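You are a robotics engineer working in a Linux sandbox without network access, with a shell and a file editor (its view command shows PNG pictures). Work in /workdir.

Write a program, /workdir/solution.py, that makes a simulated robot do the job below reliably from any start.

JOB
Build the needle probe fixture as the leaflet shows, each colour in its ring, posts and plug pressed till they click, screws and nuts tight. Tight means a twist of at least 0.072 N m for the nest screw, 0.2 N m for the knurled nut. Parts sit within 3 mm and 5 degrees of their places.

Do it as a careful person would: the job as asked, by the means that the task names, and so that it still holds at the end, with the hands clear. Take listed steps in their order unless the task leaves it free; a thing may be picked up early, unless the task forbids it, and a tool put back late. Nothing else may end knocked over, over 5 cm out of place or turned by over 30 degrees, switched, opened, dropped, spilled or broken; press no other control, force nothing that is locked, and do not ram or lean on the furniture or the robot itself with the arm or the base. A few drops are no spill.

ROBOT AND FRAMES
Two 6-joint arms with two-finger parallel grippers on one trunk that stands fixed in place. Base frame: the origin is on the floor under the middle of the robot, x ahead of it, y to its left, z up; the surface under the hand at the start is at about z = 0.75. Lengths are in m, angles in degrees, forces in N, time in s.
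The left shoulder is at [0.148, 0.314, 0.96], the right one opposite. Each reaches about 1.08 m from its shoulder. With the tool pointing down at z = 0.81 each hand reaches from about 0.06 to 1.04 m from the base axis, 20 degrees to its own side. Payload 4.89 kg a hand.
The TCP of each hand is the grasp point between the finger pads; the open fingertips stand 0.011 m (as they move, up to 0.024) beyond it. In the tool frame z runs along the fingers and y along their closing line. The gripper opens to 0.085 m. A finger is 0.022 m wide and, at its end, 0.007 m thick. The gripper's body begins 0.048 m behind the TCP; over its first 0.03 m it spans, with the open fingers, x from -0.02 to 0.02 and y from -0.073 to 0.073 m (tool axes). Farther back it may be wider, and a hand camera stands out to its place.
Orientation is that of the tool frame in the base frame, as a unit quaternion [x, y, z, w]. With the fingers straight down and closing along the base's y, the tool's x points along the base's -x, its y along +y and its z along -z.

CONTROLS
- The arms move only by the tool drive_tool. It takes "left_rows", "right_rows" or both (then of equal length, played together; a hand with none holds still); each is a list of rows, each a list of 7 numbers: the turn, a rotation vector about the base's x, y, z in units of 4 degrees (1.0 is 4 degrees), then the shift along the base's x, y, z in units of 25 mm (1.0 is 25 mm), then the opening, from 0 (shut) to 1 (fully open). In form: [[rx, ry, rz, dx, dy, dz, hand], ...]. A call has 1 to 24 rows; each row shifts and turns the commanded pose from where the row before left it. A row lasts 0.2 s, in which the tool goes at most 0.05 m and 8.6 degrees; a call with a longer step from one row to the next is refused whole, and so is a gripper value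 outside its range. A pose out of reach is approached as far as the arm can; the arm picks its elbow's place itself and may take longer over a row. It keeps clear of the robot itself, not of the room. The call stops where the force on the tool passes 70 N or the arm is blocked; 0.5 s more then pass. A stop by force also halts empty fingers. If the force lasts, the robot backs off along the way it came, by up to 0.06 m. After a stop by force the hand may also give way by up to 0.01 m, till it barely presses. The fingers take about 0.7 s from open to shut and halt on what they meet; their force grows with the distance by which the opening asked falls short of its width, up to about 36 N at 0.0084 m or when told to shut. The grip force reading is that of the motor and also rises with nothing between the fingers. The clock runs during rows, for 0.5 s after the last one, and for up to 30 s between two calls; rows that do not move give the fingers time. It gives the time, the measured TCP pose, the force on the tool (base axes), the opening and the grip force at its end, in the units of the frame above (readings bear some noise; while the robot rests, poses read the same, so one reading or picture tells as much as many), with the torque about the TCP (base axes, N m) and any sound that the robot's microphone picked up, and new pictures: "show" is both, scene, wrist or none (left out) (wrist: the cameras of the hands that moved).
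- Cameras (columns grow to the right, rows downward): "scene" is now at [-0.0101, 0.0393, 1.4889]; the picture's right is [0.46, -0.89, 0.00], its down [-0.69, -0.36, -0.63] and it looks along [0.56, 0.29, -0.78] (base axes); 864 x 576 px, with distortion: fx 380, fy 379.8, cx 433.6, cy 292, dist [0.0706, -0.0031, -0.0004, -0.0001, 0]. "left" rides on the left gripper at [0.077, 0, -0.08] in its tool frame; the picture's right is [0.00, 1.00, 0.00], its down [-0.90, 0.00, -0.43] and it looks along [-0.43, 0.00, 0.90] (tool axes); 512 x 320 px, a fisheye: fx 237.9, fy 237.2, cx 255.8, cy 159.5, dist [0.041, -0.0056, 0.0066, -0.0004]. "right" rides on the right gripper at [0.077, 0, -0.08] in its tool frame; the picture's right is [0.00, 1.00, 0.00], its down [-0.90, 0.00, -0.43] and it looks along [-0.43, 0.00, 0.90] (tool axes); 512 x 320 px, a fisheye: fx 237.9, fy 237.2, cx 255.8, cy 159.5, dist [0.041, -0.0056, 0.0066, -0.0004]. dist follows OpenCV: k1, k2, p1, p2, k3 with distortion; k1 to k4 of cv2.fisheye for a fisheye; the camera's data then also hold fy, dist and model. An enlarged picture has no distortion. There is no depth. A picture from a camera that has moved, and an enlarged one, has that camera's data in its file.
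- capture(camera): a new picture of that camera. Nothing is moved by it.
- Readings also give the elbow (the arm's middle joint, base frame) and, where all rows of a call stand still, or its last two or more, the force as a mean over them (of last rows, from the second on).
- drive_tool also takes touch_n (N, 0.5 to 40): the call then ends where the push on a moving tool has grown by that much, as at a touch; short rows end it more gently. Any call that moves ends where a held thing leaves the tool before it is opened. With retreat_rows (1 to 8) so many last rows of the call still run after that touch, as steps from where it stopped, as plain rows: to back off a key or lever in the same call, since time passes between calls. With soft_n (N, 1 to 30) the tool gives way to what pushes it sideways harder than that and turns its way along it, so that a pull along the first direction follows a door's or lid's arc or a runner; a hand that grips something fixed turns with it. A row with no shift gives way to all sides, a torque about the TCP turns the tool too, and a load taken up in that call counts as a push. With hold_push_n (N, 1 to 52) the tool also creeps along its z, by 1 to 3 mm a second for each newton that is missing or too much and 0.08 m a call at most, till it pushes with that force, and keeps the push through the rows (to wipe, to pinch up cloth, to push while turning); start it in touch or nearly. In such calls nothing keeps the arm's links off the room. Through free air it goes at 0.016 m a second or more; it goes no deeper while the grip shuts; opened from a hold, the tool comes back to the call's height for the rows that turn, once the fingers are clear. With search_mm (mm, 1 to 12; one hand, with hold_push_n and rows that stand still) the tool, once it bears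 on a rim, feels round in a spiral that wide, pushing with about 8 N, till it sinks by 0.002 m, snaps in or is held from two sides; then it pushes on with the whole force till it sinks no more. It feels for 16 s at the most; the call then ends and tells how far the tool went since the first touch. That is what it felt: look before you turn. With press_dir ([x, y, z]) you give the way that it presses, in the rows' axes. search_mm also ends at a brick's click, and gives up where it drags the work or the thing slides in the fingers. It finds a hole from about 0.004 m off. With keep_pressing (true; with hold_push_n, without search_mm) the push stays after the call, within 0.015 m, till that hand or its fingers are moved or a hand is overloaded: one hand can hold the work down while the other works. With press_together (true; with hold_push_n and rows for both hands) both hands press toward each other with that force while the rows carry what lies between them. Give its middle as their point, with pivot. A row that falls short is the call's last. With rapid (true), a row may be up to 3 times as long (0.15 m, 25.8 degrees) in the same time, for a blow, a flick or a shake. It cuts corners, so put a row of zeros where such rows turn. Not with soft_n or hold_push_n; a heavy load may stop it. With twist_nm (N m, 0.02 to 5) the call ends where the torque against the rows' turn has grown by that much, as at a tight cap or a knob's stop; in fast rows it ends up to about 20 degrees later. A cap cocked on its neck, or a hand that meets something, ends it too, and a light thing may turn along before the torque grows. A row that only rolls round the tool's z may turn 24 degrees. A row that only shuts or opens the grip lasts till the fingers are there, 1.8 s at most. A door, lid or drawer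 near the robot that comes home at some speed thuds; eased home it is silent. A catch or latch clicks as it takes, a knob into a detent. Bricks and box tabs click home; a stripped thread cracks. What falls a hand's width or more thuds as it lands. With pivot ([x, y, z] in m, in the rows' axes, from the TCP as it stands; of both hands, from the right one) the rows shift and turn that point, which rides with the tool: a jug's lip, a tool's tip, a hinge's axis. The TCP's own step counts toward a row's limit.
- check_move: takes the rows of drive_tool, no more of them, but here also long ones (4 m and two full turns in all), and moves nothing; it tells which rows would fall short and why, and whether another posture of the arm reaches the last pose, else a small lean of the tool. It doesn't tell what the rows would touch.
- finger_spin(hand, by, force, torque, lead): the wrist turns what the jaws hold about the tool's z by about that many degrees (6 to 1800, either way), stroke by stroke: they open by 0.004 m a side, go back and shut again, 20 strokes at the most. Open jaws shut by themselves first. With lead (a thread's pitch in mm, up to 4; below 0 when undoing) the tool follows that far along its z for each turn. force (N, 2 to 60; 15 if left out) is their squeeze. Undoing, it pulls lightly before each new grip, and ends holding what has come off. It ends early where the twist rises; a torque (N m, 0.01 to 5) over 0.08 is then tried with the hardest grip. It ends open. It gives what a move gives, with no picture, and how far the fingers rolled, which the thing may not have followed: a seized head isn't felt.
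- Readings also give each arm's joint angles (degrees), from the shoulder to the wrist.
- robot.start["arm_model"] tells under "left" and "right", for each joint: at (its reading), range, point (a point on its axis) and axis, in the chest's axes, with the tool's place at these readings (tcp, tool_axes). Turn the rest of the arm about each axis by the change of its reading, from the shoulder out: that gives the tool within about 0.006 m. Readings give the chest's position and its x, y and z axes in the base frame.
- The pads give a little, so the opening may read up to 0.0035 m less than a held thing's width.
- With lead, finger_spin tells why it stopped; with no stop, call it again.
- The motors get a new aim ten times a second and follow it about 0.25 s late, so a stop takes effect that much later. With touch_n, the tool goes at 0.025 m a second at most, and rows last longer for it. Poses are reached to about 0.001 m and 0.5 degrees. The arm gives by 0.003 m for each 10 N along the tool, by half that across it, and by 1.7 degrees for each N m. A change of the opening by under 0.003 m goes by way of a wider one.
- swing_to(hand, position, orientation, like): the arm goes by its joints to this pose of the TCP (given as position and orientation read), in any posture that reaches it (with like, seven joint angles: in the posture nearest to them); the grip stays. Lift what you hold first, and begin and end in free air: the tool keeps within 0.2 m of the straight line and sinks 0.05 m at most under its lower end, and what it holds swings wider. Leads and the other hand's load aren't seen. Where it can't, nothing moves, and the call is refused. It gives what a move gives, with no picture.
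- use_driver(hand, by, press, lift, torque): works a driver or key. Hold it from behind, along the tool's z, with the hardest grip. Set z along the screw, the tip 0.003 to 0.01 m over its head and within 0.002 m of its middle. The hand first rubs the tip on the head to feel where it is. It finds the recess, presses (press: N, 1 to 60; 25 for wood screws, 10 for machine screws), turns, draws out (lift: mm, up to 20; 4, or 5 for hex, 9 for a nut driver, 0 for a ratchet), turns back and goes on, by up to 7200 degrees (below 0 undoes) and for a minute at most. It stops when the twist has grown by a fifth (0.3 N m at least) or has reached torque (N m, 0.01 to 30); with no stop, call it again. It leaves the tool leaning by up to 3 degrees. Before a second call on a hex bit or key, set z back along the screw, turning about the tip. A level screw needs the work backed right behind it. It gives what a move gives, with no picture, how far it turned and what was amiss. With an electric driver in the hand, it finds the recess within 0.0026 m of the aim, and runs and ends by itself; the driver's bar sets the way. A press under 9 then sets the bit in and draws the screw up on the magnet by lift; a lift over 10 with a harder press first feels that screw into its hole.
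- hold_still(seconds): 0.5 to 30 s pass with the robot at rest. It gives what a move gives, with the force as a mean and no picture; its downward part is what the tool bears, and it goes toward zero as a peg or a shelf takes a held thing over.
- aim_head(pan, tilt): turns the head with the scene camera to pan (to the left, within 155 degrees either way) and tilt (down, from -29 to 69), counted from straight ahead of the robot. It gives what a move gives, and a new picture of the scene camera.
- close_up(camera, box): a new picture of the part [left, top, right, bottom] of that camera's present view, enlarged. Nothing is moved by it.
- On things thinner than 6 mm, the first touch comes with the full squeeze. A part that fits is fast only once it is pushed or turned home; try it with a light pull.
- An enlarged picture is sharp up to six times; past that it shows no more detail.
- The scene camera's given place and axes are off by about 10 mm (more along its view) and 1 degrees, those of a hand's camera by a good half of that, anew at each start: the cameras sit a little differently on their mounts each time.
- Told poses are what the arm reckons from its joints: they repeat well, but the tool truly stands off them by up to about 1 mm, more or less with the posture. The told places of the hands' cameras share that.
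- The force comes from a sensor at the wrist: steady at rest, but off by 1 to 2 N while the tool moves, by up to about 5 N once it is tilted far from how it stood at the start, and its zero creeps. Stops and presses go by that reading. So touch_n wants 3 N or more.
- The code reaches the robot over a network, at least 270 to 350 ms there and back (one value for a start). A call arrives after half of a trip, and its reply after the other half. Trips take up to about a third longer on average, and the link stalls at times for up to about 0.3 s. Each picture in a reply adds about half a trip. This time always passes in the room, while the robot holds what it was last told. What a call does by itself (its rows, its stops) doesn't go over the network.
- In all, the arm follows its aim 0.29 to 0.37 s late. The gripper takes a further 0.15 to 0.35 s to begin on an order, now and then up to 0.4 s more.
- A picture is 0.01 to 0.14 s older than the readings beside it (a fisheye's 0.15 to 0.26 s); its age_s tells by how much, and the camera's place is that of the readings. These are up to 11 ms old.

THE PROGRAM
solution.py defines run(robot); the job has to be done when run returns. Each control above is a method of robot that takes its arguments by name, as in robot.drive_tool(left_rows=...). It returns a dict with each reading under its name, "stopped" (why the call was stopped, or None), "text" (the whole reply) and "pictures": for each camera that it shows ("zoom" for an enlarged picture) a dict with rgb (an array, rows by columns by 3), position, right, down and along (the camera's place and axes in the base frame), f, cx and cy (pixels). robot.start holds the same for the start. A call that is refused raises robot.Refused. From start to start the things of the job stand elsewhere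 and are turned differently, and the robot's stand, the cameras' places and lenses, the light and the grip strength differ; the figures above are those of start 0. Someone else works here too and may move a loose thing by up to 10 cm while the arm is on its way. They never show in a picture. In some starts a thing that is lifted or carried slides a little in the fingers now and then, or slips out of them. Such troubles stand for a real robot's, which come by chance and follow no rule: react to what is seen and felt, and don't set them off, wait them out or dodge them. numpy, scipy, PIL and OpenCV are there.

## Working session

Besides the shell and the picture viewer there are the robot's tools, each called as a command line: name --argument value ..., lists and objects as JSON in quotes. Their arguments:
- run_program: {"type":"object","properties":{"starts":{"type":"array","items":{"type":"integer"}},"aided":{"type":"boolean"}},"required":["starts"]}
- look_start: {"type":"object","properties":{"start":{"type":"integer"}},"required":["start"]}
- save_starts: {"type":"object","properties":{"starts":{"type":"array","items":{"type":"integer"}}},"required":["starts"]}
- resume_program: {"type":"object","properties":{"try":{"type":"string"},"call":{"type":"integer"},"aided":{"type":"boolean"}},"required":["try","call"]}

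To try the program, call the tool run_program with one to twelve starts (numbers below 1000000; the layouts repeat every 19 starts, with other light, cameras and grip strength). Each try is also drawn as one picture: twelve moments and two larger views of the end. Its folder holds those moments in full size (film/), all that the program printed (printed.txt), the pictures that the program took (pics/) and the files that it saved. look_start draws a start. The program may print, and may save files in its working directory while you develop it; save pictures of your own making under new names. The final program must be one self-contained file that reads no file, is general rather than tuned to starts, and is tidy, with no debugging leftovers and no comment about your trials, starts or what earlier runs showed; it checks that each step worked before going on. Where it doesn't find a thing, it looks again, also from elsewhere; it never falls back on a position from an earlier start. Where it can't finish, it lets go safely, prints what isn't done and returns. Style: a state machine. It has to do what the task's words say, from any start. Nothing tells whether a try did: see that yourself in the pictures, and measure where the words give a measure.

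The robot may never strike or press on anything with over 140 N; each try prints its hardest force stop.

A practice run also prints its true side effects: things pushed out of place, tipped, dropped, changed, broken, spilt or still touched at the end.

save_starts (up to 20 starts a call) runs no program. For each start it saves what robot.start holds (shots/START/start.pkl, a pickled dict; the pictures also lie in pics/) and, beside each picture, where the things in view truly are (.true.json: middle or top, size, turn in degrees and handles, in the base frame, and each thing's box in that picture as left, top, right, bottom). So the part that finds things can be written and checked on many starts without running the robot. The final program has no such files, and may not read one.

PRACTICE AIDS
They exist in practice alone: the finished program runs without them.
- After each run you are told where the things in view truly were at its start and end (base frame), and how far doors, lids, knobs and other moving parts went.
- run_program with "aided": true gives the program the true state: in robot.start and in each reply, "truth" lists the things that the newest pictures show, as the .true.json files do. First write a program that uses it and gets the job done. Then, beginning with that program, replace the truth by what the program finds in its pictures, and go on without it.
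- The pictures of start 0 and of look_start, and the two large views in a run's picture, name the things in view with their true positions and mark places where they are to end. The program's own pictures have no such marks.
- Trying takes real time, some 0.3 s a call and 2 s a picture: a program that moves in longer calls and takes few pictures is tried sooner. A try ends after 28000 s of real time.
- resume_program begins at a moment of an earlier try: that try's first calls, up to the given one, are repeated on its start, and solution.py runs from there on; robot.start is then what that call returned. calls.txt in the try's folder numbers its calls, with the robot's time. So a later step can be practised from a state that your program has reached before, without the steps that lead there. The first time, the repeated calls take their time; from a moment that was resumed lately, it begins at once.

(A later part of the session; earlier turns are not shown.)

```bash
cd /workdir; cat src/d_vision.py
```

```text
# ---------------------------------------------------------------- vision

Sighting = namedtuple("Sighting", "quality pose")
STANDING = (5, 5, 0, 0, 0, 8)
FREE = (10, 10, 10, 15, 15, 15)
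FALLEN = (5, 5, 1.5, 8, 8, 10)
STEADY = (1, 0.5, 0.15, 0.5, 1, 0.5)
SUNK = (0.15, 0.5, 5, 0.5, 1, 0.5)
SWUNG = (4, 0.5, 5, 1, 12, 1)
IN_PLACE = (0.4, 0.4, 3, 1, 1, 1)
EDGE_BINS = 8
CELL = 4.0
WOOD = np.array([1.135, 1.0, 0.845])


def ramp(value, zero, one):
    return np.clip((value - zero) / (one - zero), 0, 1)


def colour_maps(rgb):
    """How well each pixel fits each named colour, from 0 to 1."""
    smooth = cv2.GaussianBlur(rgb.astype(np.float32) / 255, (0, 0), 0.8)
    hue, strength, value = cv2.split(cv2.cvtColor(smooth, cv2.COLOR_RGB2HSV))

    def tint(middle, spread, weak, strong):
        near = ramp(np.abs(wrap(hue - middle)), spread + 6, spread)
        return near * ramp(strength, weak, strong) * ramp(value, 0.12, 0.22)

    warmth = (smooth[..., 0] - smooth[..., 2]) / (value + 0.05)
    steel = ramp(warmth, 0.22, 0.08) * ramp(strength * value, 0.42, 0.32)
    return {"red": tint(357, 14, 0.3, 0.5), "orange": tint(26, 9, 0.48, 0.62),
            "brass": np.maximum(tint(47, 12, 0.38, 0.52), tint(66, 20, 0.14, 0.24)),
            "yellow": tint(53, 9, 0.42, 0.58),
            "green": tint(135, 30, 0.25, 0.4), "blue": tint(220, 15, 0.35, 0.55),
            "black": ramp(value, 0.5, 0.36) * ramp(strength * value, 0.2, 0.12),
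            "steel": steel, "pale": steel * ramp(value, 0.3, 0.42),
            "white": np.maximum(steel, ramp(strength, 0.3, 0.18)) * ramp(value, 0.33, 0.46),
            "wood": tint(42, 20, 0.0, 0.2) * ramp(strength, 0.66, 0.56) * ramp(value, 0.3, 0.4)
                    + ramp(smooth[..., :2].min(2), 0.96, 0.99) * ramp(strength, 0.03, 0.06)}


def white_balance(pictures):
    """Gains for red, green and blue that take out the colour cast; most of what is seen is the table's wood."""
    pixels = np.vstack([picture.rgb[::8, ::8].reshape(-1, 3) for picture in pictures]) + 1.0
    gains = WOOD / np.median(pixels / pixels[:, 1:2], axis=0)
    return np.clip(gains / gains.min(), 1, 1.25)


def edge_strength(across, along):
    """From 0 to 1, given the squared colour slopes across and along a supposed edge."""
    return across / (across + 40.0) * (across / (across + along + 1e-6)) ** 3


class Picture:
    """An enlarged picture from the hand's camera."""

    def __init__(self, data, gripper, mount_error, gains):
        self.rgb = np.asarray(data["rgb"], np.uint8)
        self.size = np.array(self.rgb.shape[1::-1])
        self.focal, self.centre = data["f"], np.array([data["cx"], data["cy"]])
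        self.told = told_camera(data)
        self.gripper = gripper
        self.correct(mount_error)
        self.balance(gains)

    def balance(self, gains):
        self.colours = colour_maps(np.minimum(self.rgb * gains, 255))

    def correct(self, mount_error):
        self.camera = self.told @ mount_error
        self.eye = self.camera[:3, 3]

    def project(self, points):
        local = (points - self.eye) @ self.camera[:3, :3]
        return local[..., :2] / np.maximum(local[..., 2:], 1.0) * self.focal + self.centre

    def scale(self, point):
        """Pixels to the mm."""
        return self.focal / max((point - self.eye) @ self.camera[:3, 2], 50.0)

    def contains(self, pixels):
        return ((pixels > 2) & (pixels < self.size - 3)).all(-1)

    def cells(self, pixels):
        whole = np.clip(np.rint(pixels), 0, self.size - 1).astype(int)
        return whole[..., 1], whole[..., 0]

    def shows(self, points, screens=(), grow=-0.1):
        """Which points are in the picture and behind neither the gripper nor a (shape, pose)."""
        seen = self.contains(self.project(points))
        for shape, frame in (self.gripper, *screens):
            back = inverse(frame)
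            seen[seen] = ~shape.hides(apply(back, points[seen]), apply(back, self.eye), grow)
        return seen

    def colour_at(self, name, points, outside=0.0):
        pixels = self.project(points)
        return np.where(self.contains(pixels), self.colours[name][self.cells(pixels)], outside)

    def slope(self, blur):
        return self.slope_at(round(2 * np.log2(max(blur / 0.7, 1))))

    @lru_cache(maxsize=12)
    def slope_at(self, level):
        blur = 0.7 * 2 ** (level / 2)
        smooth = cv2.GaussianBlur(self.rgb.astype(np.float32), (0, 0), blur)
        gain = np.hypot(blur, 1.0) / np.hypot(0.7, 1.0) / 8
        return [cv2.Sobel(smooth, -1, dx, 1 - dx, scale=gain) for dx in (1, 0)]

    @lru_cache(maxsize=2)
    def edge_map(self, slack):
        """Edge strength by direction, spread over so many pixels."""
        dx, dy = self.slope(slack / 3)
        xx, xy, yy = (dx * dx).sum(2), (dx * dy).sum(2), (dy * dy).sum(2)
        disc = cv2.getStructuringElement(cv2.MORPH_ELLIPSE, (2 * slack - 1,) * 2)
        maps = []
        for c, s, _ in compass(2 * EDGE_BINS)[:EDGE_BINS].tolist():
            across = np.maximum(c * c * xx + 2 * c * s * xy + s * s * yy, 0)
            spread = cv2.dilate(edge_strength(across / 3, (xx + yy - across) / 3), disc)
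            maps.append(cv2.GaussianBlur(spread, (0, 0), slack / 2))
        return np.array(maps)

    def specks(self, screens):
        """How much each pixel stands out from what is round it, away from the edges of the known things."""
        scale = self.focal * -self.camera[2, 2] / (self.eye[2] - TABLE)
        plain = cv2.medianBlur(self.rgb, int(17 * scale) | 1)
        odd = ramp(np.abs(np.sqrt(self.rgb / 255) - np.sqrt(plain / 255)).max(2), 0.045, 0.16)
        for screen in screens:
            pixels = self.outline(*screen)[1]
            for pixel in np.rint(pixels[self.contains(pixels)]).astype(int).tolist():
                cv2.circle(odd, pixel, round(2.5 * scale), 0, -1)
        return cv2.GaussianBlur(odd, (0, 0), 3 * scale) - cv2.GaussianBlur(odd, (0, 0), 9 * scale)

    def outline(self, shape, frame):
        """The shape's edges as points in the base frame, their pixels and their normals there."""
        points, tangents = shape.outline(apply(inverse(frame), self.eye))
        world = apply(frame, points)
        pixels = self.project(world)
        along = unit(self.project(apply(frame, points + 0.1 * tangents)) - pixels)
        return world, pixels, along[:, ::-1] * (-1, 1)

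    def find_edges(self, pixels, normals, doubt):
        """For each pixel, how far along its normal the picture has an edge, and how surely."""
        pitch = max(0.5, doubt / 4)
        offsets = np.arange(-12, 13) * pitch
        grid = (pixels[:, None] + normals[:, None] * offsets[:, None]).astype(np.float32)
        dx, dy = (cv2.remap(part, grid, None, cv2.INTER_LINEAR) for part in self.slope(doubt / 3))
        nx, ny = normals[:, 0, None, None], normals[:, 1, None, None]
        across, along = ((dx * nx + dy * ny) ** 2).sum(2), ((dy * nx - dx * ny) ** 2).sum(2)
        size = np.sqrt(across)
        before, here, after = size[:, :-2], size[:, 1:-1], size[:, 2:]
        peak = (here >= before) & (here > after)
        bend = np.minimum(before - 2 * here + after, -1e-6)
        offsets = offsets[1:-1] + peak * pitch * (before - after) / (2 * bend)
        sure = peak * edge_strength(across, along)[:, 1:-1] * np.exp(-0.5 * (offsets / doubt) ** 2)
        share = sure ** 2 * here
        return (share * offsets).sum(1) / (share.sum(1) + 1e-9), sure.max(1)

    def match(self, kind, frame, doubt, screens=()):
        """Visible edge points, the ways in which they'd move to the picture's edges, how far, how surely."""
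        world, pixels, normals = self.outline(kind.shape, frame)
        seen = self.shows(world, screens)
        if not seen.any():
            return np.zeros((0, 3)), np.zeros((0, 3)), np.zeros(0), np.zeros(0)
        world, pixels, normals = world[seen], pixels[seen], normals[seen]
        offsets, sure = self.find_edges(pixels, normals, max(1.0, doubt * self.scale(kind.centre(frame))))
        inward = -(normals * (pixels - self.centre)).sum(1) / self.focal
        ways = np.c_[normals, inward] @ self.camera[:3, :3].T
        return world, ways, offsets * ((world - self.eye) @ self.camera[:3, 2]) / self.focal, sure


def told_camera(data):
    axes = Rotation.from_matrix(np.c_[data["right"], data["down"], data["along"]]).as_matrix()
    return pose(1000 * np.asarray(data["position"]), axes)


def fit(pictures, kind, guess, freedom, doubt, screens=(), axes=np.eye(3)):
    """Draws a pose onto the pictures' edges.

    'freedom' is how far the guess may be off along and about the axes; 'doubt' is how far
    from the outline the edges are sought at first.
    """
    centre = kind.centre(guess)
    spread = np.kron(np.eye(2), axes) * np.array(freedom, float)
    change, frame = np.zeros(6), guess
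    for reach in np.geomspace(doubt, 0.15, 12):
        normal, pull = np.eye(6), -change
        for picture in pictures:
            world, ways, gaps, sure = picture.match(kind, frame, reach, screens)
            rows = np.c_[ways, np.radians(np.cross(world - kind.centre(frame), ways))] @ spread
            weights = sure * (3000.0 if kind.flat else 500.0) / max(len(sure), 30)
            normal = normal + rows.T @ (rows * weights[:, None])
            pull = pull + rows.T @ (gaps * weights)
        change = change + np.linalg.solve(normal, pull)
        move = spread @ change
        frame = shifted(turned(guess, move[3:], centre), move[:3])
    return frame


def edge_quality(picture, kind, frame, screens=(), share=0.7):
    """From 0 to 1: how well the picture has the kind's edges at this pose; 'share' of them should be in view."""
    sure = picture.match(kind, frame, 0.3, screens)[3]
    return float(sure.sum() / max(len(sure), share * len(picture.outline(kind.shape, frame)[0])))


def colour_share(picture, kind, frame, screens):
    """From 0 to 1: how well the picture has the kind's colours at this pose."""
    spots = apply(frame, kind.shape.spots)
    seen = picture.shows(spots, screens)
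    fits = np.array([picture.colour_at(name, spot) for name, spot in zip(kind.colours(frame), spots)])
    return float(fits[seen].sum() / max(seen.sum(), 1))


def quality(picture, kind, frame, screens=()):
    """From 0 to 1: how well the picture shows the kind at this pose, and not the other way round."""
    share = colour_share(picture, kind, frame, screens)
    if kind in (BOARD, BRIDGE) and colour_share(picture, kind, frame @ pose(yaw=180), screens) > share + 0.1:
        return 0.0
    return edge_quality(picture, kind, frame, screens) * float(ramp(share, 0.15, 0.7))


def coloured_places(picture, kind, attitude, places):
    """The places at which the kind's colours fit in that attitude, and how well."""
    spots = apply(attitude, kind.shape.spots)
    missed = np.zeros(len(places))
    for name, spot in zip(kind.colours(attitude), spots):
        missed = missed + 1 - picture.colour_at(name, places + spot, outside=0.5)
        keep = missed < 0.5 * len(spots)
        places, missed = places[keep], missed[keep]
    return places, 1 - missed / len(spots)


def likely_places(picture, kind, attitude, places):
    """A finer grid round those places at which the kind's main colour is about, and the scale there."""
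    anchors = places + apply(attitude, kind.anchor)
    pixels = picture.project(anchors)
    inside = picture.contains(pixels)
    if not inside.any():
        return places[inside], 1.0
    scale = picture.scale(anchors[inside].mean(0))
    window = np.ones((1 + 2 * round((CELL / 2 + min(kind.radius / 6, 12)) * scale),) * 2, np.uint8)
    about = cv2.dilate(picture.colours[kind.shape.colours[0]], window)[picture.cells(pixels)] > 0.5
    parts = round(CELL / kind.grid)
    finer = [(x, y, 0) for x, y in product(((np.arange(parts) + 0.5) / parts - 0.5) * CELL, repeat=2)]
    return (places[inside & about, None] + finer).reshape(-1, 3), scale


def edge_scores(picture, edges, outline, places, count):
    """The mean edge strength at so many of an outline's points, if it is moved by each of the places."""
    world, _, normals = (part[np.linspace(0, len(part) - 1, count).astype(int)] for part in outline)
    bins = np.rint(np.arctan2(normals[:, 1], normals[:, 0]) / np.pi * EDGE_BINS).astype(int) % EDGE_BINS
    pixels = picture.project(places[:, None] + world)
    return np.where(picture.contains(pixels), edges[(bins, *picture.cells(pixels))], 0.2).mean(1)


def guesses(picture, kind, attitudes, places):
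    """Rough sightings from trying each of some equally high attitudes at each place."""
    places, scale = likely_places(picture, kind, attitudes[0], places)
    found = []
    for attitude in attitudes if len(places) else ():
        fitting, colour = coloured_places(picture, kind, attitude, places)
        edges = picture.edge_map(max(1, round(kind.grid * scale * 0.7)))
        tiles = np.floor(fitting[:, :2] / max(25, kind.radius)) @ (1, 1000)
        for tile in np.unique(tiles):
            here = np.flatnonzero(tiles == tile)
            middle = fitting[here].mean(0)
            outline = picture.outline(kind.shape, shifted(attitude, middle))
            for count in (14, 70):
                scores = edge_scores(picture, edges, outline, fitting[here] - middle, count) * (0.5 + colour[here])
                here = here[np.argsort(-scores)[:20]]
            found.append(Sighting(scores.max(), shifted(attitude, fitting[here[0]])))
    return found


def best_first(sightings):
    return sorted(sightings, key=lambda sighting: -sighting.quality)


def detect(picture, kind, places, screens=(), fallen=False):
    """Sightings of a kind that stands, or if fallen also lies, near one of the places; best first."""
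    found = []
    for axes in kind.rests * fallen or [np.eye(3)]:
        tried = []
        for guess in best_first(guesses(picture, kind, kind.attitudes(axes), places)):
            spots = apply(guess.pose, kind.shape.spots)
            known = any(np.abs(spots - other).max() < 3 * kind.grid + kind.radius / 10 for other in tried)
            if known or picture.shows(spots, screens).mean() < 0.3:
                continue
            tried.append(spots)
            freedom = FREE if kind.flat else STANDING if tilt_of(guess.pose) < 1 else FALLEN
            found.append(sight(picture, kind, guess.pose, freedom, kind.grid, screens))
            if len(tried) == 4:
                break
    return best_first(found)


def sight(picture, kind, guess, freedom, doubt, screens):
    frame = fit([picture], kind, guess, freedom, doubt, screens)
    return Sighting(quality(picture, kind, frame, screens), frame)


def borrowed(picture, kind, frame, screens):
    """The share of an outline that runs along the edges of the other things."""
    world, pixels, normals = picture.outline(kind.shape, frame)
    scale, shared = picture.scale(kind.centre(frame)), np.zeros(len(world), bool)
    for screen in screens:
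        _, other_pixels, other_normals = picture.outline(*screen)
        gaps = (other_pixels - pixels[:, None]) / scale
        shared |= ((np.linalg.norm(gaps, axis=2) < 2.5) & (np.abs((gaps * normals[:, None]).sum(2)) < 0.7)
                   & (np.abs(normals @ other_normals.T) > 0.95)).any(1)
    return float((shared & picture.shows(world, screens)).mean())


def confirm(pictures, kind, frame, screens):
    """A sighting as judged from all of the pictures that should show it; it counts less if only one does."""
    spots = apply(frame, kind.shape.spots)
    witnesses = [picture for picture in pictures if picture.shows(spots, screens).mean() > 0.6]

    def judged(guess):
        marks = [quality(picture, kind, guess, screens) - borrowed(picture, kind, guess, screens) / 2
                 for picture in witnesses]
        return Sighting(sum(marks) / max(len(marks), 1.4), guess)

    if len(witnesses) < 2:
        return judged(frame)
    level, free = (judged(fit(witnesses, kind, frame, freedom, 2, screens)) for freedom in (STANDING, FREE))
    return level if tilt_of(level.pose) < 1 and level.quality > free.quality - 0.05 else free


def recognise(picture, kind, frame, screens):
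    """The best sighting of a thing that should be about where it was."""
    freedom = FREE if kind.flat else STANDING
    return best_first(sight(picture, kind, shifted(frame, offset), freedom, 1.2 * kind.grid, screens)
                      for offset in (np.zeros(3), *(2.5 * compass(6))))[0]


def find_in_hand(picture, kind, expected, tool):
    """The best sighting of a held part, which may have sunk or swung between the pads."""
    across, pads = tool[:3, 1], apply(tool, (0, 0, 18))
    axes = np.c_[unit(np.cross(across, UP)), across, UP]

    def judged(frame):
        risen = apply(frame @ inverse(expected), pads)[2] - pads[2]
        return Sighting(edge_quality(picture, kind, frame) - 0.04 * max(risen - 1, 0), frame)

    def best(freedom, angles, shifts):
        starts = (shifted(turned(expected, across * angle, pads), axes @ (x, 0, z))
                  for angle, (x, z) in product(angles, shifts))
        return best_first(judged(fit([picture], kind, start, freedom, 1.6, axes=axes)) for start in starts)[0]

    found = [best(STEADY, [0], [(0, 0)]),
             best(SUNK, [0], [(0, -z) for z in (2, 5, 8, 11)]),
             best(SWUNG, (0, -12, 12, -24, 24), ((0, 0), (0, -4), (0, -8), (-4, -2), (4, -2)))]
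    DEV.say('    held', *[x for s in found for x in (s.quality, off(inverse(tool) @ s.pose, inverse(tool) @ expected)[[0, 1, 2, 4]])])  #dev
    return found[np.argmax([sighting.quality for sighting in found] - np.array([0, 0.03, 0.09]))]


def grid_around(point, radius, height):
    offsets = np.arange(-radius, radius + 1, CELL)
    return np.array([(point[0] + x, point[1] + y, height) for x, y in product(offsets, offsets)])


def calibrate(pictures, frames, plate_height):
    """The camera's mounting error and the base's pose, from the base as fitted in each picture."""
    marks = BASE.shape.points[::5]
    targets = [picture.project(apply(frame, marks)) for picture, frame in zip(pictures, frames)]

    def unpack(values):
        return (pose(values[:3], turn(values[3:6])),
                pose((values[6], values[7], plate_height - PLATE), yaw=values[8]))

    def misses(values):
        mount_error, base = unpack(values)
        for picture in pictures:
            picture.correct(mount_error)
        return np.concatenate([(picture.project(apply(base, marks)) - target).ravel()
                               for picture, target in zip(pictures, targets)] + [values[3:6]])

    start = np.r_[np.zeros(6), frames[0][:2, 3], yaw_of(frames[0])]
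    result = least_squares(misses, start, loss="soft_l1")
    return (*unpack(result.x), float(np.abs(misses(result.x)).mean()))
```

```bash
cd /workdir; cat src/e_arm.py src/f_bench.py
```

```text
# ---------------------------------------------------------------- the arm

SHOULDER = np.array([60.0, 420.0, 960.0])
SIDE_OFFSET, WRIST_OFFSET, HAND_LENGTH, LONGEST_SPAN = 134.0, 100.0, 242.0, 800.0
CLEAR_HEIGHT = TABLE + 92
WIDE_OPEN = 85.0


class Dropped(Exception):
    """The held part has left the fingers."""


class Blocked(Exception):
    """A move through free air did not get to its end."""


def arm_posture(tool):
    """For a tool pose: the arm's bearing, the span of its long links and the height of their end."""
    wrist = tool[:3, 3] - HAND_LENGTH * tool[:3, 2] - SHOULDER
    bearing = np.arctan2(wrist[1], wrist[0]) + np.arcsin(min(SIDE_OFFSET / np.hypot(*wrist[:2]), 1))
    ahead = np.array([np.cos(bearing), np.sin(bearing), 0])
    joint = wrist - WRIST_OFFSET * unit(np.cross(tool[:3, 2], np.cross(UP, ahead)))
    return np.degrees(bearing), np.hypot(joint @ ahead, joint[2]), joint[2] + SHOULDER[2]


def heading(tool):
    """The tool's roll, counted as the wrist has to turn for it, and its lean as a rotation vector."""
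    lean, bearing = swing(-UP, tool[:3, 2]), arm_posture(tool)[0]
    return bearing + wrap(yaw_of(turn(-lean) @ tool[:3, :3] @ FINGERS_DOWN) - bearing), lean


def raised(tool, load=()):
    """The pose over this one at which the hand and its load are above all on the table."""
    lowest = apply(tool, np.vstack([hand_corners(12), *load]))[:, 2].min()
    return shifted(tool, UP * max(CLEAR_HEIGHT - lowest, 0))


def strain(tool):
    """How awkward a tool pose is for the arm; infinite if it is out of reach."""
    (bearing, _, height), (roll, lean) = arm_posture(tool), heading(tool)
    span = arm_posture(shifted(tool, UP * (CLEAR_HEIGHT - TABLE)))[1]
    if not 200 < span < LONGEST_SPAN or abs(roll - bearing) > 160 or height < TABLE + 145 or tilt_of(tool) < 118:
        return np.inf
    return abs(roll) / 90 + np.linalg.norm(lean) / 15 + 3 * ramp(span, LONGEST_SPAN - 25, LONGEST_SPAN)


def is_near(tool, other):
    return level_gap(tool[:, 3], other[:, 3]) < 45 and np.linalg.norm(rotvec_of(tool[:3, :3] @ other[:3, :3].T)) < 35


def path(start, end, step):
    """Poses from one to the other, a row apart."""
    (roll, lean), (end_roll, end_lean) = heading(start), heading(end)
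    shift, angle = end[:3, 3] - start[:3, 3], abs(end_roll - roll) + np.linalg.norm(end_lean - lean)
    count = int(max(np.linalg.norm(shift) / step, angle / 8.3)) + 1
    return [pose(start[:3, 3] + part * shift,
                 turn(lean + part * (end_lean - lean)) @ turn(UP * (roll + part * (end_roll - roll))) @ FINGERS_DOWN)
            for part in np.arange(1, count + 1) / count]


class Arm:
    """The left arm. 'tool' is its measured pose and 'aim' the commanded one."""

    def __init__(self, robot):
        self.robot = robot
        self.load, self.load_width, self.clicked = (), None, False
        self.read(robot.start)
        self.aim, self.opening = self.tool, self.width
        self.lens = robot.start["pictures"]["left"]
        self.mount = inverse(self.tool) @ told_camera(self.lens)
        self.mount_error, self.gains = np.eye(4), np.ones(3)

    def read(self, reply):
        self.tool = pose(1000 * np.array(reply["left_position"]),
                         Rotation.from_quat(reply["left_orientation"]).as_matrix())
        self.width = 1000 * reply["left_width"]
        self.stop = reply["stopped"] or ""
        self.clicked |= "heard: snap" in reply["text"]
        DEV.reply(self, reply)  #dev
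        if self.stop or "out of reach" in reply["text"]:
            self.aim = self.tool
        if self.load_width and ("left the tool" in self.stop or self.width < self.load_width / 2):
            self.load, self.load_width = (), None
            raise Dropped

    def play(self, poses, openings=None, **options):
        """Runs through poses, one to a row; tells whether it was stopped on the way."""
        steps = list(zip(poses, openings or [self.opening] * len(poses)))
        for first in range(0, len(steps), 24):
            rows = []
            for target, self.opening in steps[first:first + 24]:
                rows.append([*rotvec_of(target[:3, :3] @ self.aim[:3, :3].T) / 4,
                             *(target[:3, 3] - self.aim[:3, 3]) / 25, min(self.opening / WIDE_OPEN, 1)])
                self.aim = target
            self.read(self.robot.drive_tool(left_rows=np.round(rows, 6).tolist(), **options))
            if self.stop:
                return True
        return False

    def move(self, *targets, step=40):
        """Moves through free air by way of the targets."""
        poses = [self.aim]
        for target in targets:
            poses += path(poses[-1], target, step)
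        if self.play(poses[1:]) or np.linalg.norm(self.tool[:3, 3] - poses[-1][:3, 3]) > 6:
            raise Blocked
        self.aim = self.tool

    def rise(self):
        if raised(self.aim, self.load)[2, 3] > self.aim[2, 3] + 3:
            self.move(raised(self.aim, self.load), step=12 if self.load_width else 20)

    def travel(self, target, lane):
        """Goes to the target, or over it if it is low; far moves and turns are made no farther out than the lane."""
        self.rise()
        ends = [self.aim, raised(target, self.load)]
        if not is_near(*ends):
            ends[1:1] = [shifted(end, (min(lane - end[0, 3], 0), 0, 0)) for end in ends]
        self.move(*(raised(stage, self.load) for leg in zip(ends, ends[1:]) for stage in path(*leg, 38)), step=49)

    def lower(self, stages, force):
        """Goes straight down by stages of (height, step) till it meets this force; tells whether it did."""
        poses = [self.aim]
        for height, step in stages:
            if height < poses[-1][2, 3]:
                poses += path(poses[-1], shifted(poses[-1], UP * (height - poses[-1][2, 3])), step)
        return self.play(poses[1:], touch_n=force)

    def feel_for_hole(self):
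        self.play([self.aim] * 3, hold_push_n=8, search_mm=4, press_dir=[0, 0, -1])
        self.aim = self.tool

    def hold(self, corners):
        """Notes that a part with these corners (tool frame) is between the fingers."""
        self.load, self.load_width = corners, self.width

    def open_to(self, opening):
        self.load, self.load_width = (), None
        if opening != self.opening:
            self.play([self.aim], [opening])

    def shut_on(self, width):
        """Shuts the fingers on a thing of this width; tells whether it is there."""
        if width > 20:
            self.open_to(width - 6)  # no farther yet: empty fingers reach down as they shut
        if self.width > width - 2.5:
            self.open_to(0)
        return abs(self.width - width) < 2.5

    def pinch(self):
        """Shuts the fingers by steps till they squeeze something lightly; tells whether they do."""
        while self.opening > 0 and self.width < self.opening + 1.3:
            self.open_to(max(self.opening - 3.1, 0))
        return self.width > 3.5

    def spin(self, **options):
        self.read(self.robot.finger_spin(hand="left", **options))
        self.aim, self.opening = self.tool, self.width

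    def look(self, point, radius):
        """An enlarged picture of what lies within the radius of a point."""
        local = apply(inverse(self.tool @ self.mount @ self.mount_error), point)
        angle = np.arctan2(np.hypot(*local[:2]), local[2])
        outward = self.lens["f"] * angle * (1 + self.lens["dist"][0] * angle ** 2) * unit(local[:2])
        size = np.array(self.lens["rgb"].shape[1::-1])
        half = int(np.clip(self.lens["f"] * np.arctan2(radius, np.linalg.norm(local)), 43, size[1] / 2))
        middle = np.clip(np.rint(outward + (self.lens["cx"], self.lens["cy"])), half, size - half).astype(int)
        reply = self.robot.close_up(camera="left", box=np.r_[middle - half, middle + half].tolist())
        DEV.picture(self, reply)  #dev
        return Picture(reply["pictures"]["zoom"], (finger_shape(self.width), self.tool), self.mount_error, self.gains)

    def outlook(self, point, roll, distance):
        """A tool pose from which the camera sees the point aslant, out of the glare and past the fingers."""
        axes = turn(UP * roll) @ turn((0, -12, 0)) @ FINGERS_DOWN
        sight = turn(UP * roll) @ turn((0, -27, 0)) @ -UP
        return pose(point - distance * sight - axes @ self.mount[:3, 3], axes)


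def park_right_arm(robot):
    """Takes the right hand up and out of the way; tells whether it got there."""
    here = 1000 * np.array(robot.start["right_position"])
    for target in ((min(here[0], 500), here[1], 1100), (400, -520, 1100)):
        count = int(np.linalg.norm(target - here) / 45) + 1
        row = [0.0, 0.0, 0.0, *((target - here) / count / 25).tolist(), 1.0]
        here = 1000 * np.array(robot.drive_tool(right_rows=[row] * count)["right_position"])
    return here[1] < -400


# ---------------------------------------------------------------- the bench

Plan = namedtuple("Plan", "cost grip tool opening goal")
GRID = np.stack(np.meshgrid(np.arange(300, 1200, CELL), np.arange(-260, 1040, CELL), [0.0], indexing="ij"), -1)[:, :, 0]
WITHIN_REACH = np.linalg.norm(GRID[..., :2] - SHOULDER[:2], axis=-1) < 1080
UNSEEN, BARE, COVERED, CLUTTER = range(4)
FAINT, PLAIN = 0.28, 0.4
RELEASE_GAP = 5.0
SPARE_OPENINGS = ((3.5, 6), (7, 2), (14, 0))  # how much wider than a part the fingers come down, at what cost
WALL_SLOPE = (0.45, 0, 1)
HANDY = np.array([480.0, 380.0, TABLE])


def cells_of(points):
    index = np.rint((np.asarray(points)[..., :2] - GRID[0, 0, :2]) / CELL)
    return tuple(np.moveaxis(np.clip(index, 0, np.array(GRID.shape[:2]) - 1).astype(int), -1, 0))


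def morph(mask, operation, across):
    return cv2.morphologyEx(mask.astype(np.uint8), operation, np.ones((int(across / CELL) | 1,) * 2)) > 0


class Thing:
    def __init__(self, kind, frame):
        self.kind, self.pose, self.loose = kind, frame, bool(kind.grips)

    def centre(self):
        return self.kind.centre(self.pose)

    def surface(self):
        return apply(self.pose, self.kind.surface)

    def distance(self, points):
        return self.kind.shape.distance(apply(inverse(self.pose), points))


class Bench:
    """What is known to be where, and how the hand can get at it."""

    def __init__(self):
        self.table = TABLE
        self.things = []
        self.ground = np.full(GRID.shape[:2], UNSEEN)
        self.walls, self.walled_off = np.zeros((0, 3)), ~WITHIN_REACH
        self.failed_tools, self.missed_places = [], []
        self.trails, self.dead_ends = defaultdict(list), []

    def loose(self, kind):
        return [thing for thing in self.things if thing.kind is kind and thing.loose]

    def others(self, *but):
        return [thing for thing in self.things if thing not in but]

    def screens(self, *but):
        return [(thing.kind.shape, thing.pose) for thing in self.others(*but)]

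    def forget(self, thing, place):
        """Takes a thing off the list, leaving a trail to the place where it may be."""
        self.things = self.others(thing)
        self.trails[thing.kind].append(place)

    def settled(self, kind, frame):
        """The pose, raised out of the table if it is in it."""
        return shifted(frame, UP * max(self.table - apply(frame, kind.surface)[:, 2].min(), 0))

    def heights(self, *but):
        """For each cell of the table, the top of what is known to be there."""
        tops = np.full(GRID.shape[:2], self.table)
        for thing in self.others(*but):
            points = thing.surface()
            np.maximum.at(tops, cells_of(points), points[:, 2])
        return cv2.morphologyEx(tops, cv2.MORPH_CLOSE, np.ones((3, 3)))

    def note_ground(self, pictures):
        """Marks where the table is bare, and where it holds something that is no part of the kit.

        What was once seen bare stays so, as the hand's shadow can look like clutter.
        """
        cells = GRID + UP * self.table
        for picture in pictures:
            seen = picture.shows(cells, grow=2)
            self.ground[seen & (picture.colour_at("wood", cells) > 0.5)] = BARE
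            odd = seen & (self.ground != BARE)
            self.ground[odd & (self.ground == UNSEEN)] = COVERED
            odd[odd] = picture.shows(cells[odd], self.screens(), grow=4)
            self.ground[odd] = CLUTTER

    def note_walls(self):
        """Takes whatever is large and stands behind bare table, as the leaflet does, for a wall that leans back."""
        bare = self.ground == BARE
        labels = cv2.connectedComponents(morph(bare, cv2.MORPH_CLOSE, 12).astype(np.uint8))[1]
        bare &= labels == np.bincount(labels[bare], minlength=1).argmax()
        labels = cv2.connectedComponents(morph(~bare, cv2.MORPH_OPEN, 130).astype(np.uint8))[1]
        outer = np.isin(labels, np.r_[labels[-1], labels[:, 0], labels[:, -1]]) & (labels > 0)
        large = morph(outer, cv2.MORPH_DILATE, 20) & ~bare
        foot = large & ~morph(large, cv2.MORPH_ERODE, 12) & np.maximum.accumulate(bare, axis=0)
        self.walls = (GRID[foot][::2, None] + UP * self.table + np.outer(np.arange(0, 330, 8), WALL_SLOPE)).reshape(-1, 3)
        self.walled_off = self.walled_off | large

    def empty_slots(self):
        """Poses in the probe block at which no probe is known to be."""
        slots = [block.pose @ slot for block in self.things if block.kind is BLOCK for slot in BLOCK_SLOTS]
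        return [slot for slot in slots
                if all(thing.distance(apply(slot, [UP * 43]))[0] > 0 for thing in self.things)]

    def is_free(self, kind, frame):
        """Whether a thing could be there, as nothing else is."""
        points = apply(frame, kind.surface[::3])
        overlaps = ((thing.distance(points) < (2 if thing.kind is kind else -1.5)).mean() for thing in self.things)
        return (points[:, 2].min() > self.table - 6 and self.walled_off[cells_of(points)].mean() < 0.5
                and all(overlap < 0.15 for overlap in overlaps))

    def credit(self, kind, sighting):
        """A sighting's quality, less if it would hover or be sunk in something, or where the hand has missed."""
        points = apply(sighting.pose, kind.surface)
        gap = min(points[:, 2].min() - self.table, *(thing.distance(points).min() for thing in self.things))
        misses = sum(level_gap(place, kind.centre(sighting.pose)) < 10 for place in self.missed_places)
        return sighting.quality - (0 if kind.flat else 0.12 * ramp(abs(gap), 1.5, 3.5)) - 0.05 * misses

    def rank(self, kind, sighting):
        """A sighting's credit, and more with bare table round it."""
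        ring = kind.centre(sighting.pose) + (kind.radius + 4) * compass(16)
        return self.credit(kind, sighting) + 0.2 * (self.ground[cells_of(ring)] == BARE).mean()

    def places(self, kind, fallen):
        """Points on which a thing could stand: on the table, and if it has fallen also on other things."""
        tops = self.heights()
        on_table = kind.flat | (cv2.erode(tops, np.ones((3, 3))) < self.table + 1)
        tops = cv2.dilate(tops, np.ones((3, 3)))
        return np.vstack([GRID[on_table & ~self.walled_off] + UP * self.table,
                          (GRID + tops[..., None] * UP)[fallen & (tops > self.table + 1)]])

    def candidates(self, pictures, kind, fallen):
        """Sightings of a kind where nothing is known to be, likeliest first."""
        places, screens = self.places(kind, fallen), self.screens()
        found = [sighting for picture in pictures for sighting in detect(picture, kind, places, screens, fallen)
                 if sighting.quality > FAINT]
        if fallen:
            found = [confirm(pictures, kind, sighting.pose, screens) for sighting in found]
        found = [sighting for sighting in found if self.is_free(kind, sighting.pose)]
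        found.sort(key=lambda sighting: -self.rank(kind, sighting))
        DEV.say('  cand', kind.name, [(round(float(s.quality), 2), *kind.centre(s.pose).round().astype(int).tolist(), round(tilt_of(s.pose))) for s in found[:8]])  #dev
        return found

    def specks(self, pictures):
        """The places at which the pictures show something small that isn't known, plainest first."""
        places, screens, total, count = GRID + (self.heights()[..., None] + 4) * UP, self.screens(), 0, 0.5
        for picture in pictures:
            seen = picture.shows(places, screens) & picture.shows(places, grow=5) & ~self.walled_off
            total, count = total + seen * picture.specks(screens)[picture.cells(picture.project(places))], count + seen
        marks, ring = total / np.maximum(count, 2), np.pad(np.zeros((9, 9), np.uint8), 1, constant_values=1)
        marks -= np.maximum(cv2.dilate(marks, ring), 0) / 2
        return places.reshape(-1, 3)[np.argsort(-marks.ravel())[:min(200, (marks > 0.05).sum())]]

    def leads(self, pictures, kind):
        """A few places that are worth a closer look for a lost part."""
        if kind is SCREW:
            places = self.specks(pictures)
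        else:
            places = [kind.centre(sighting.pose) for sighting in self.candidates(pictures, kind, fallen=True)]
        leads = []
        for place in places:
            if all(level_gap(place, other) > 20 for other in leads + self.dead_ends):
                leads.append(place)
        return leads[:4]

    def discover(self, pictures, kind, count=1, fallen=False):
        """Adds up to so many further things of a kind that the pictures show."""
        for sighting in self.candidates(pictures, kind, fallen):
            plain = self.credit(kind, sighting) > (0.5 if kind.flat else 0.36 if fallen else PLAIN)
            if count and plain and self.is_free(kind, sighting.pose):
                self.things.append(Thing(kind, self.settled(kind, sighting.pose)))
                self.things[-1].quality = sighting.quality  #dev
                count -= 1

    def discover_probes(self, pictures):
        """Adds the probes that the pictures show in their block."""
        for slot in self.empty_slots():
            found = []
            for picture, kind in product(pictures, PROBES.values()):
                if picture.colour_at(kind.shape.colours[0], apply(slot, kind.shape.spots)).mean() > 0.3:
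                    frame = fit([picture], kind, slot, STANDING, 2, self.screens())
                    found.append((quality(picture, kind, frame, self.screens()), Thing(kind, frame)))
            best, thing = max(found, key=lambda option: option[0], default=(0, None))
            if best > FAINT:
                thing.quality = best  #dev
                self.things.append(thing)

    def lying_on(self, thing):
        """A loose thing that lies on this one, if any."""
        tops = self.heights(*self.others(thing))
        for other in self.others(thing):
            points = other.surface()
            over = tops[cells_of(points)] > self.table
            if other.loose and over.sum() > 20 and points[over, 2].min() > thing.pose[2, 3] + 3:
                return other
        return None

    def propped_up(self):
        """The largest loose flat thing that isn't flat on the table, and so may hide another."""
        propped = [thing for thing in self.things
                   if thing.loose and thing.kind.flat and thing.pose[2, 3] > self.table + 3]
        return max(propped, key=lambda thing: thing.kind.radius, default=None)

    def revise(self, pictures):
        """Forgets the loose things that the pictures should show and don't, and finds the probes anew."""
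        for thing in [thing for thing in self.things if thing.loose or thing.kind in (BLOCK, RACK)]:
            screens, spots = self.screens(thing), apply(thing.pose, thing.kind.shape.spots)
            witnesses = [picture for picture in pictures if picture.shows(spots, screens).mean() > 0.7
                         and picture.shows(apply(thing.pose, thing.kind.corners), grow=4).mean() > 0.8]
            if witnesses and all(recognise(picture, thing.kind, thing.pose, screens).quality < FAINT
                                 for picture in witnesses):
                DEV.say('  gone', thing.kind.name, loud=True)  #dev
                self.forget(thing, thing.centre())
        for kind in (BLOCK, RACK):
            if all(thing.kind is not kind for thing in self.things):
                self.discover(pictures, kind)
        self.discover_probes(pictures)

    def resting_places(self, thing):
        """Lists of poses at which to set a thing down: upright first, and then on its side."""
        kind = thing.kind
        if kind in PROBES.values():
            yield self.empty_slots()
        elif kind is not SCREW:
            yield self.spare_places(thing, kind.attitudes(np.eye(3), 45))
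        if not kind.flat:
            yield self.spare_places(thing, kind.crosswise(kind.rests[0]))

    def resting_place(self, thing, grip):
        """Where to set down a thing that is held with this grip, or None."""
        for goals in self.resting_places(thing):
            frames = [frame for goal in goals for frame in thing.kind.alike(goal)]
            frame = self.best_hold(frames, grip, grip.width + RELEASE_GAP, self.solids(thing))[1]
            if frame is not None:
                return frame
        return None

    def spare_places(self, thing, attitudes):
        """For each attitude, a pose on the bare table with as much room round it as can be had."""
        taken = (self.ground != BARE) | (self.heights() > self.table)
        room = CELL * cv2.distanceTransform((~morph(taken, cv2.MORPH_OPEN, 8)).astype(np.uint8), cv2.DIST_L2, 5)
        places = GRID[::4, ::4].reshape(-1, 3) + UP * self.table
        poses = []
        for attitude in attitudes:
            outline = apply(attitude, thing.kind.surface[::len(thing.kind.surface) // 100 + 1])
            least = room[cells_of(places[:, None] + outline)].min(1)
            best = np.argmax(np.minimum(least, 70) - np.linalg.norm(places - (thing.centre() + HANDY) / 2, axis=1) / 10)
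            if least[best] > 12:
                poses.append(shifted(attitude, places[best]))
        return poses

    def crowding(self, tool, width, opening, solids):
        """How tight it is round the hand in this pose; infinite if it would touch something."""
        hand = hand_shape(opening)
        tool = tool @ pose((0, 0, max(fingertip(width) - fingertip(opening), 0)))

        def clearance(points, reach):
            near = points[np.abs(points[:, :2] - tool[:2, 3]).max(1) < reach]
            return hand.distance(apply(inverse(tool), near)).min(initial=99)

        reach = 110 + 3 * (180 - tilt_of(tool))
        gap = min(clearance(solids, reach), clearance(self.walls, reach) - 2)
        if gap < 0.3 or apply(tool, hand_corners(round(opening)))[:, 2].min() < self.table + 0.6:
            return np.inf
        clutter = GRID[self.ground == CLUTTER] + UP * self.table
        failures = sum(np.linalg.norm(failed[:3, 3] - tool[:3, 3]) < 12
                       and np.linalg.norm(rotvec_of(failed[:3, :3] @ tool[:3, :3].T)) < 40
                       for failed in self.failed_tools)
        return (12 / (1 + min(gap, 11)) - 1 + 8 * failures
                + 7 * ramp(clearance(clutter + UP * 14, reach), 6, -1)
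                + 3 * ramp(clearance(clutter + UP * 35, reach), 6, -1))

    def best_hold(self, frames, grip, opening, solids):
        """The cost and the pose of the easiest of a part's poses to hold it in with this grip."""
        best = (np.inf, None)
        for cost, frame in sorted(((strain(frame @ grip.tool), frame) for frame in frames), key=lambda x: x[0]):
            if cost >= best[0] - 0.5:
                break
            cost += self.crowding(frame @ grip.tool, grip.width, opening, solids)
            best = min(best, (cost, frame), key=lambda option: option[0])
        return best

    def can_hold(self, thing, frame, grip):
        return self.best_hold([frame], grip, grip.width + RELEASE_GAP, self.solids(thing))[1] is not None

    def solids(self, *but):
        return np.vstack([thing.surface() for thing in self.others(*but)])

    def resting_plan(self, thing):
        """A way to set a thing down where it is easier to take, or None."""
        plans = (self.plan(thing, goals, thing.kind.grips) for goals in self.resting_places(thing))
        return next(filter(None, plans), None)

    def turning_plan(self, thing):
        """A way to stand an upturned flat thing on one end, leaning to the side on which it will be upright; or None."""
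        kind = thing.kind
        goals = [turned(place, -side * 76 * place[:3, 1], apply(place, (side * kind.corners[0, 0], 0, 0)))
                 for place in self.spare_places(thing, kind.attitudes(np.eye(3), 30)) for side in (1, -1)]
        return self.plan(thing, goals, turning_grips(kind))

    def rescue_plan(self, thing):
        """A way to bring a thing into the open anyhow, and to tip it over if it stands on its head; or None."""
        kind, frame = thing.kind, thing.kind.alike(thing.pose)[0]
        grips = makeshift_grips(kind, frame)
        corners = np.array([apply(frame @ grip.tool, hand_corners(round(grip.width + 3))) for grip in grips])
        free = corners[..., 2].min(1) > self.table + 0.6
        for other in self.others(thing):
            free[free] = (other.distance(corners[free].reshape(-1, 3)) > 0.3).reshape(-1, corners.shape[1]).all(1)
        grips = sorted(list(compress(grips, free))[:600], key=lambda grip: grip.cost)
        DEV.say('  makeshift', free.sum())  #dev
        attitudes = kind.crosswise(frame[:3, :3] if kind.flat or tilt_of(frame) < 150 else turn(TOPPLING))
        return self.plan(thing, [shifted(goal, UP * 6) for goal in self.spare_places(thing, attitudes)], grips)

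    def plan(self, thing, goals, grips):
        """The easiest way to take a thing with one of the grips and put it at one of the goals, or None."""
        sources, solids = thing.kind.alike(thing.pose), self.solids(thing)
        goals = [frame for goal in goals for frame in thing.kind.alike(goal)]
        best = Plan(np.inf, *[None] * 4)
        for grip in grips:
            if grip.cost >= best.cost - 1:
                break
            putting, goal = self.best_hold(goals, grip, grip.width + RELEASE_GAP, solids)
            taking = 0
            for spare, extra in SPARE_OPENINGS:
                if grip.cost + putting + taking >= best.cost:
                    break
                taking, source = self.best_hold(sources, grip, grip.width + spare, solids)
                cost = grip.cost + putting + taking + extra
                if cost < best.cost:
                    best = Plan(cost, grip, source @ grip.tool, grip.width + spare, goal)
        return best if best.grip else None
```

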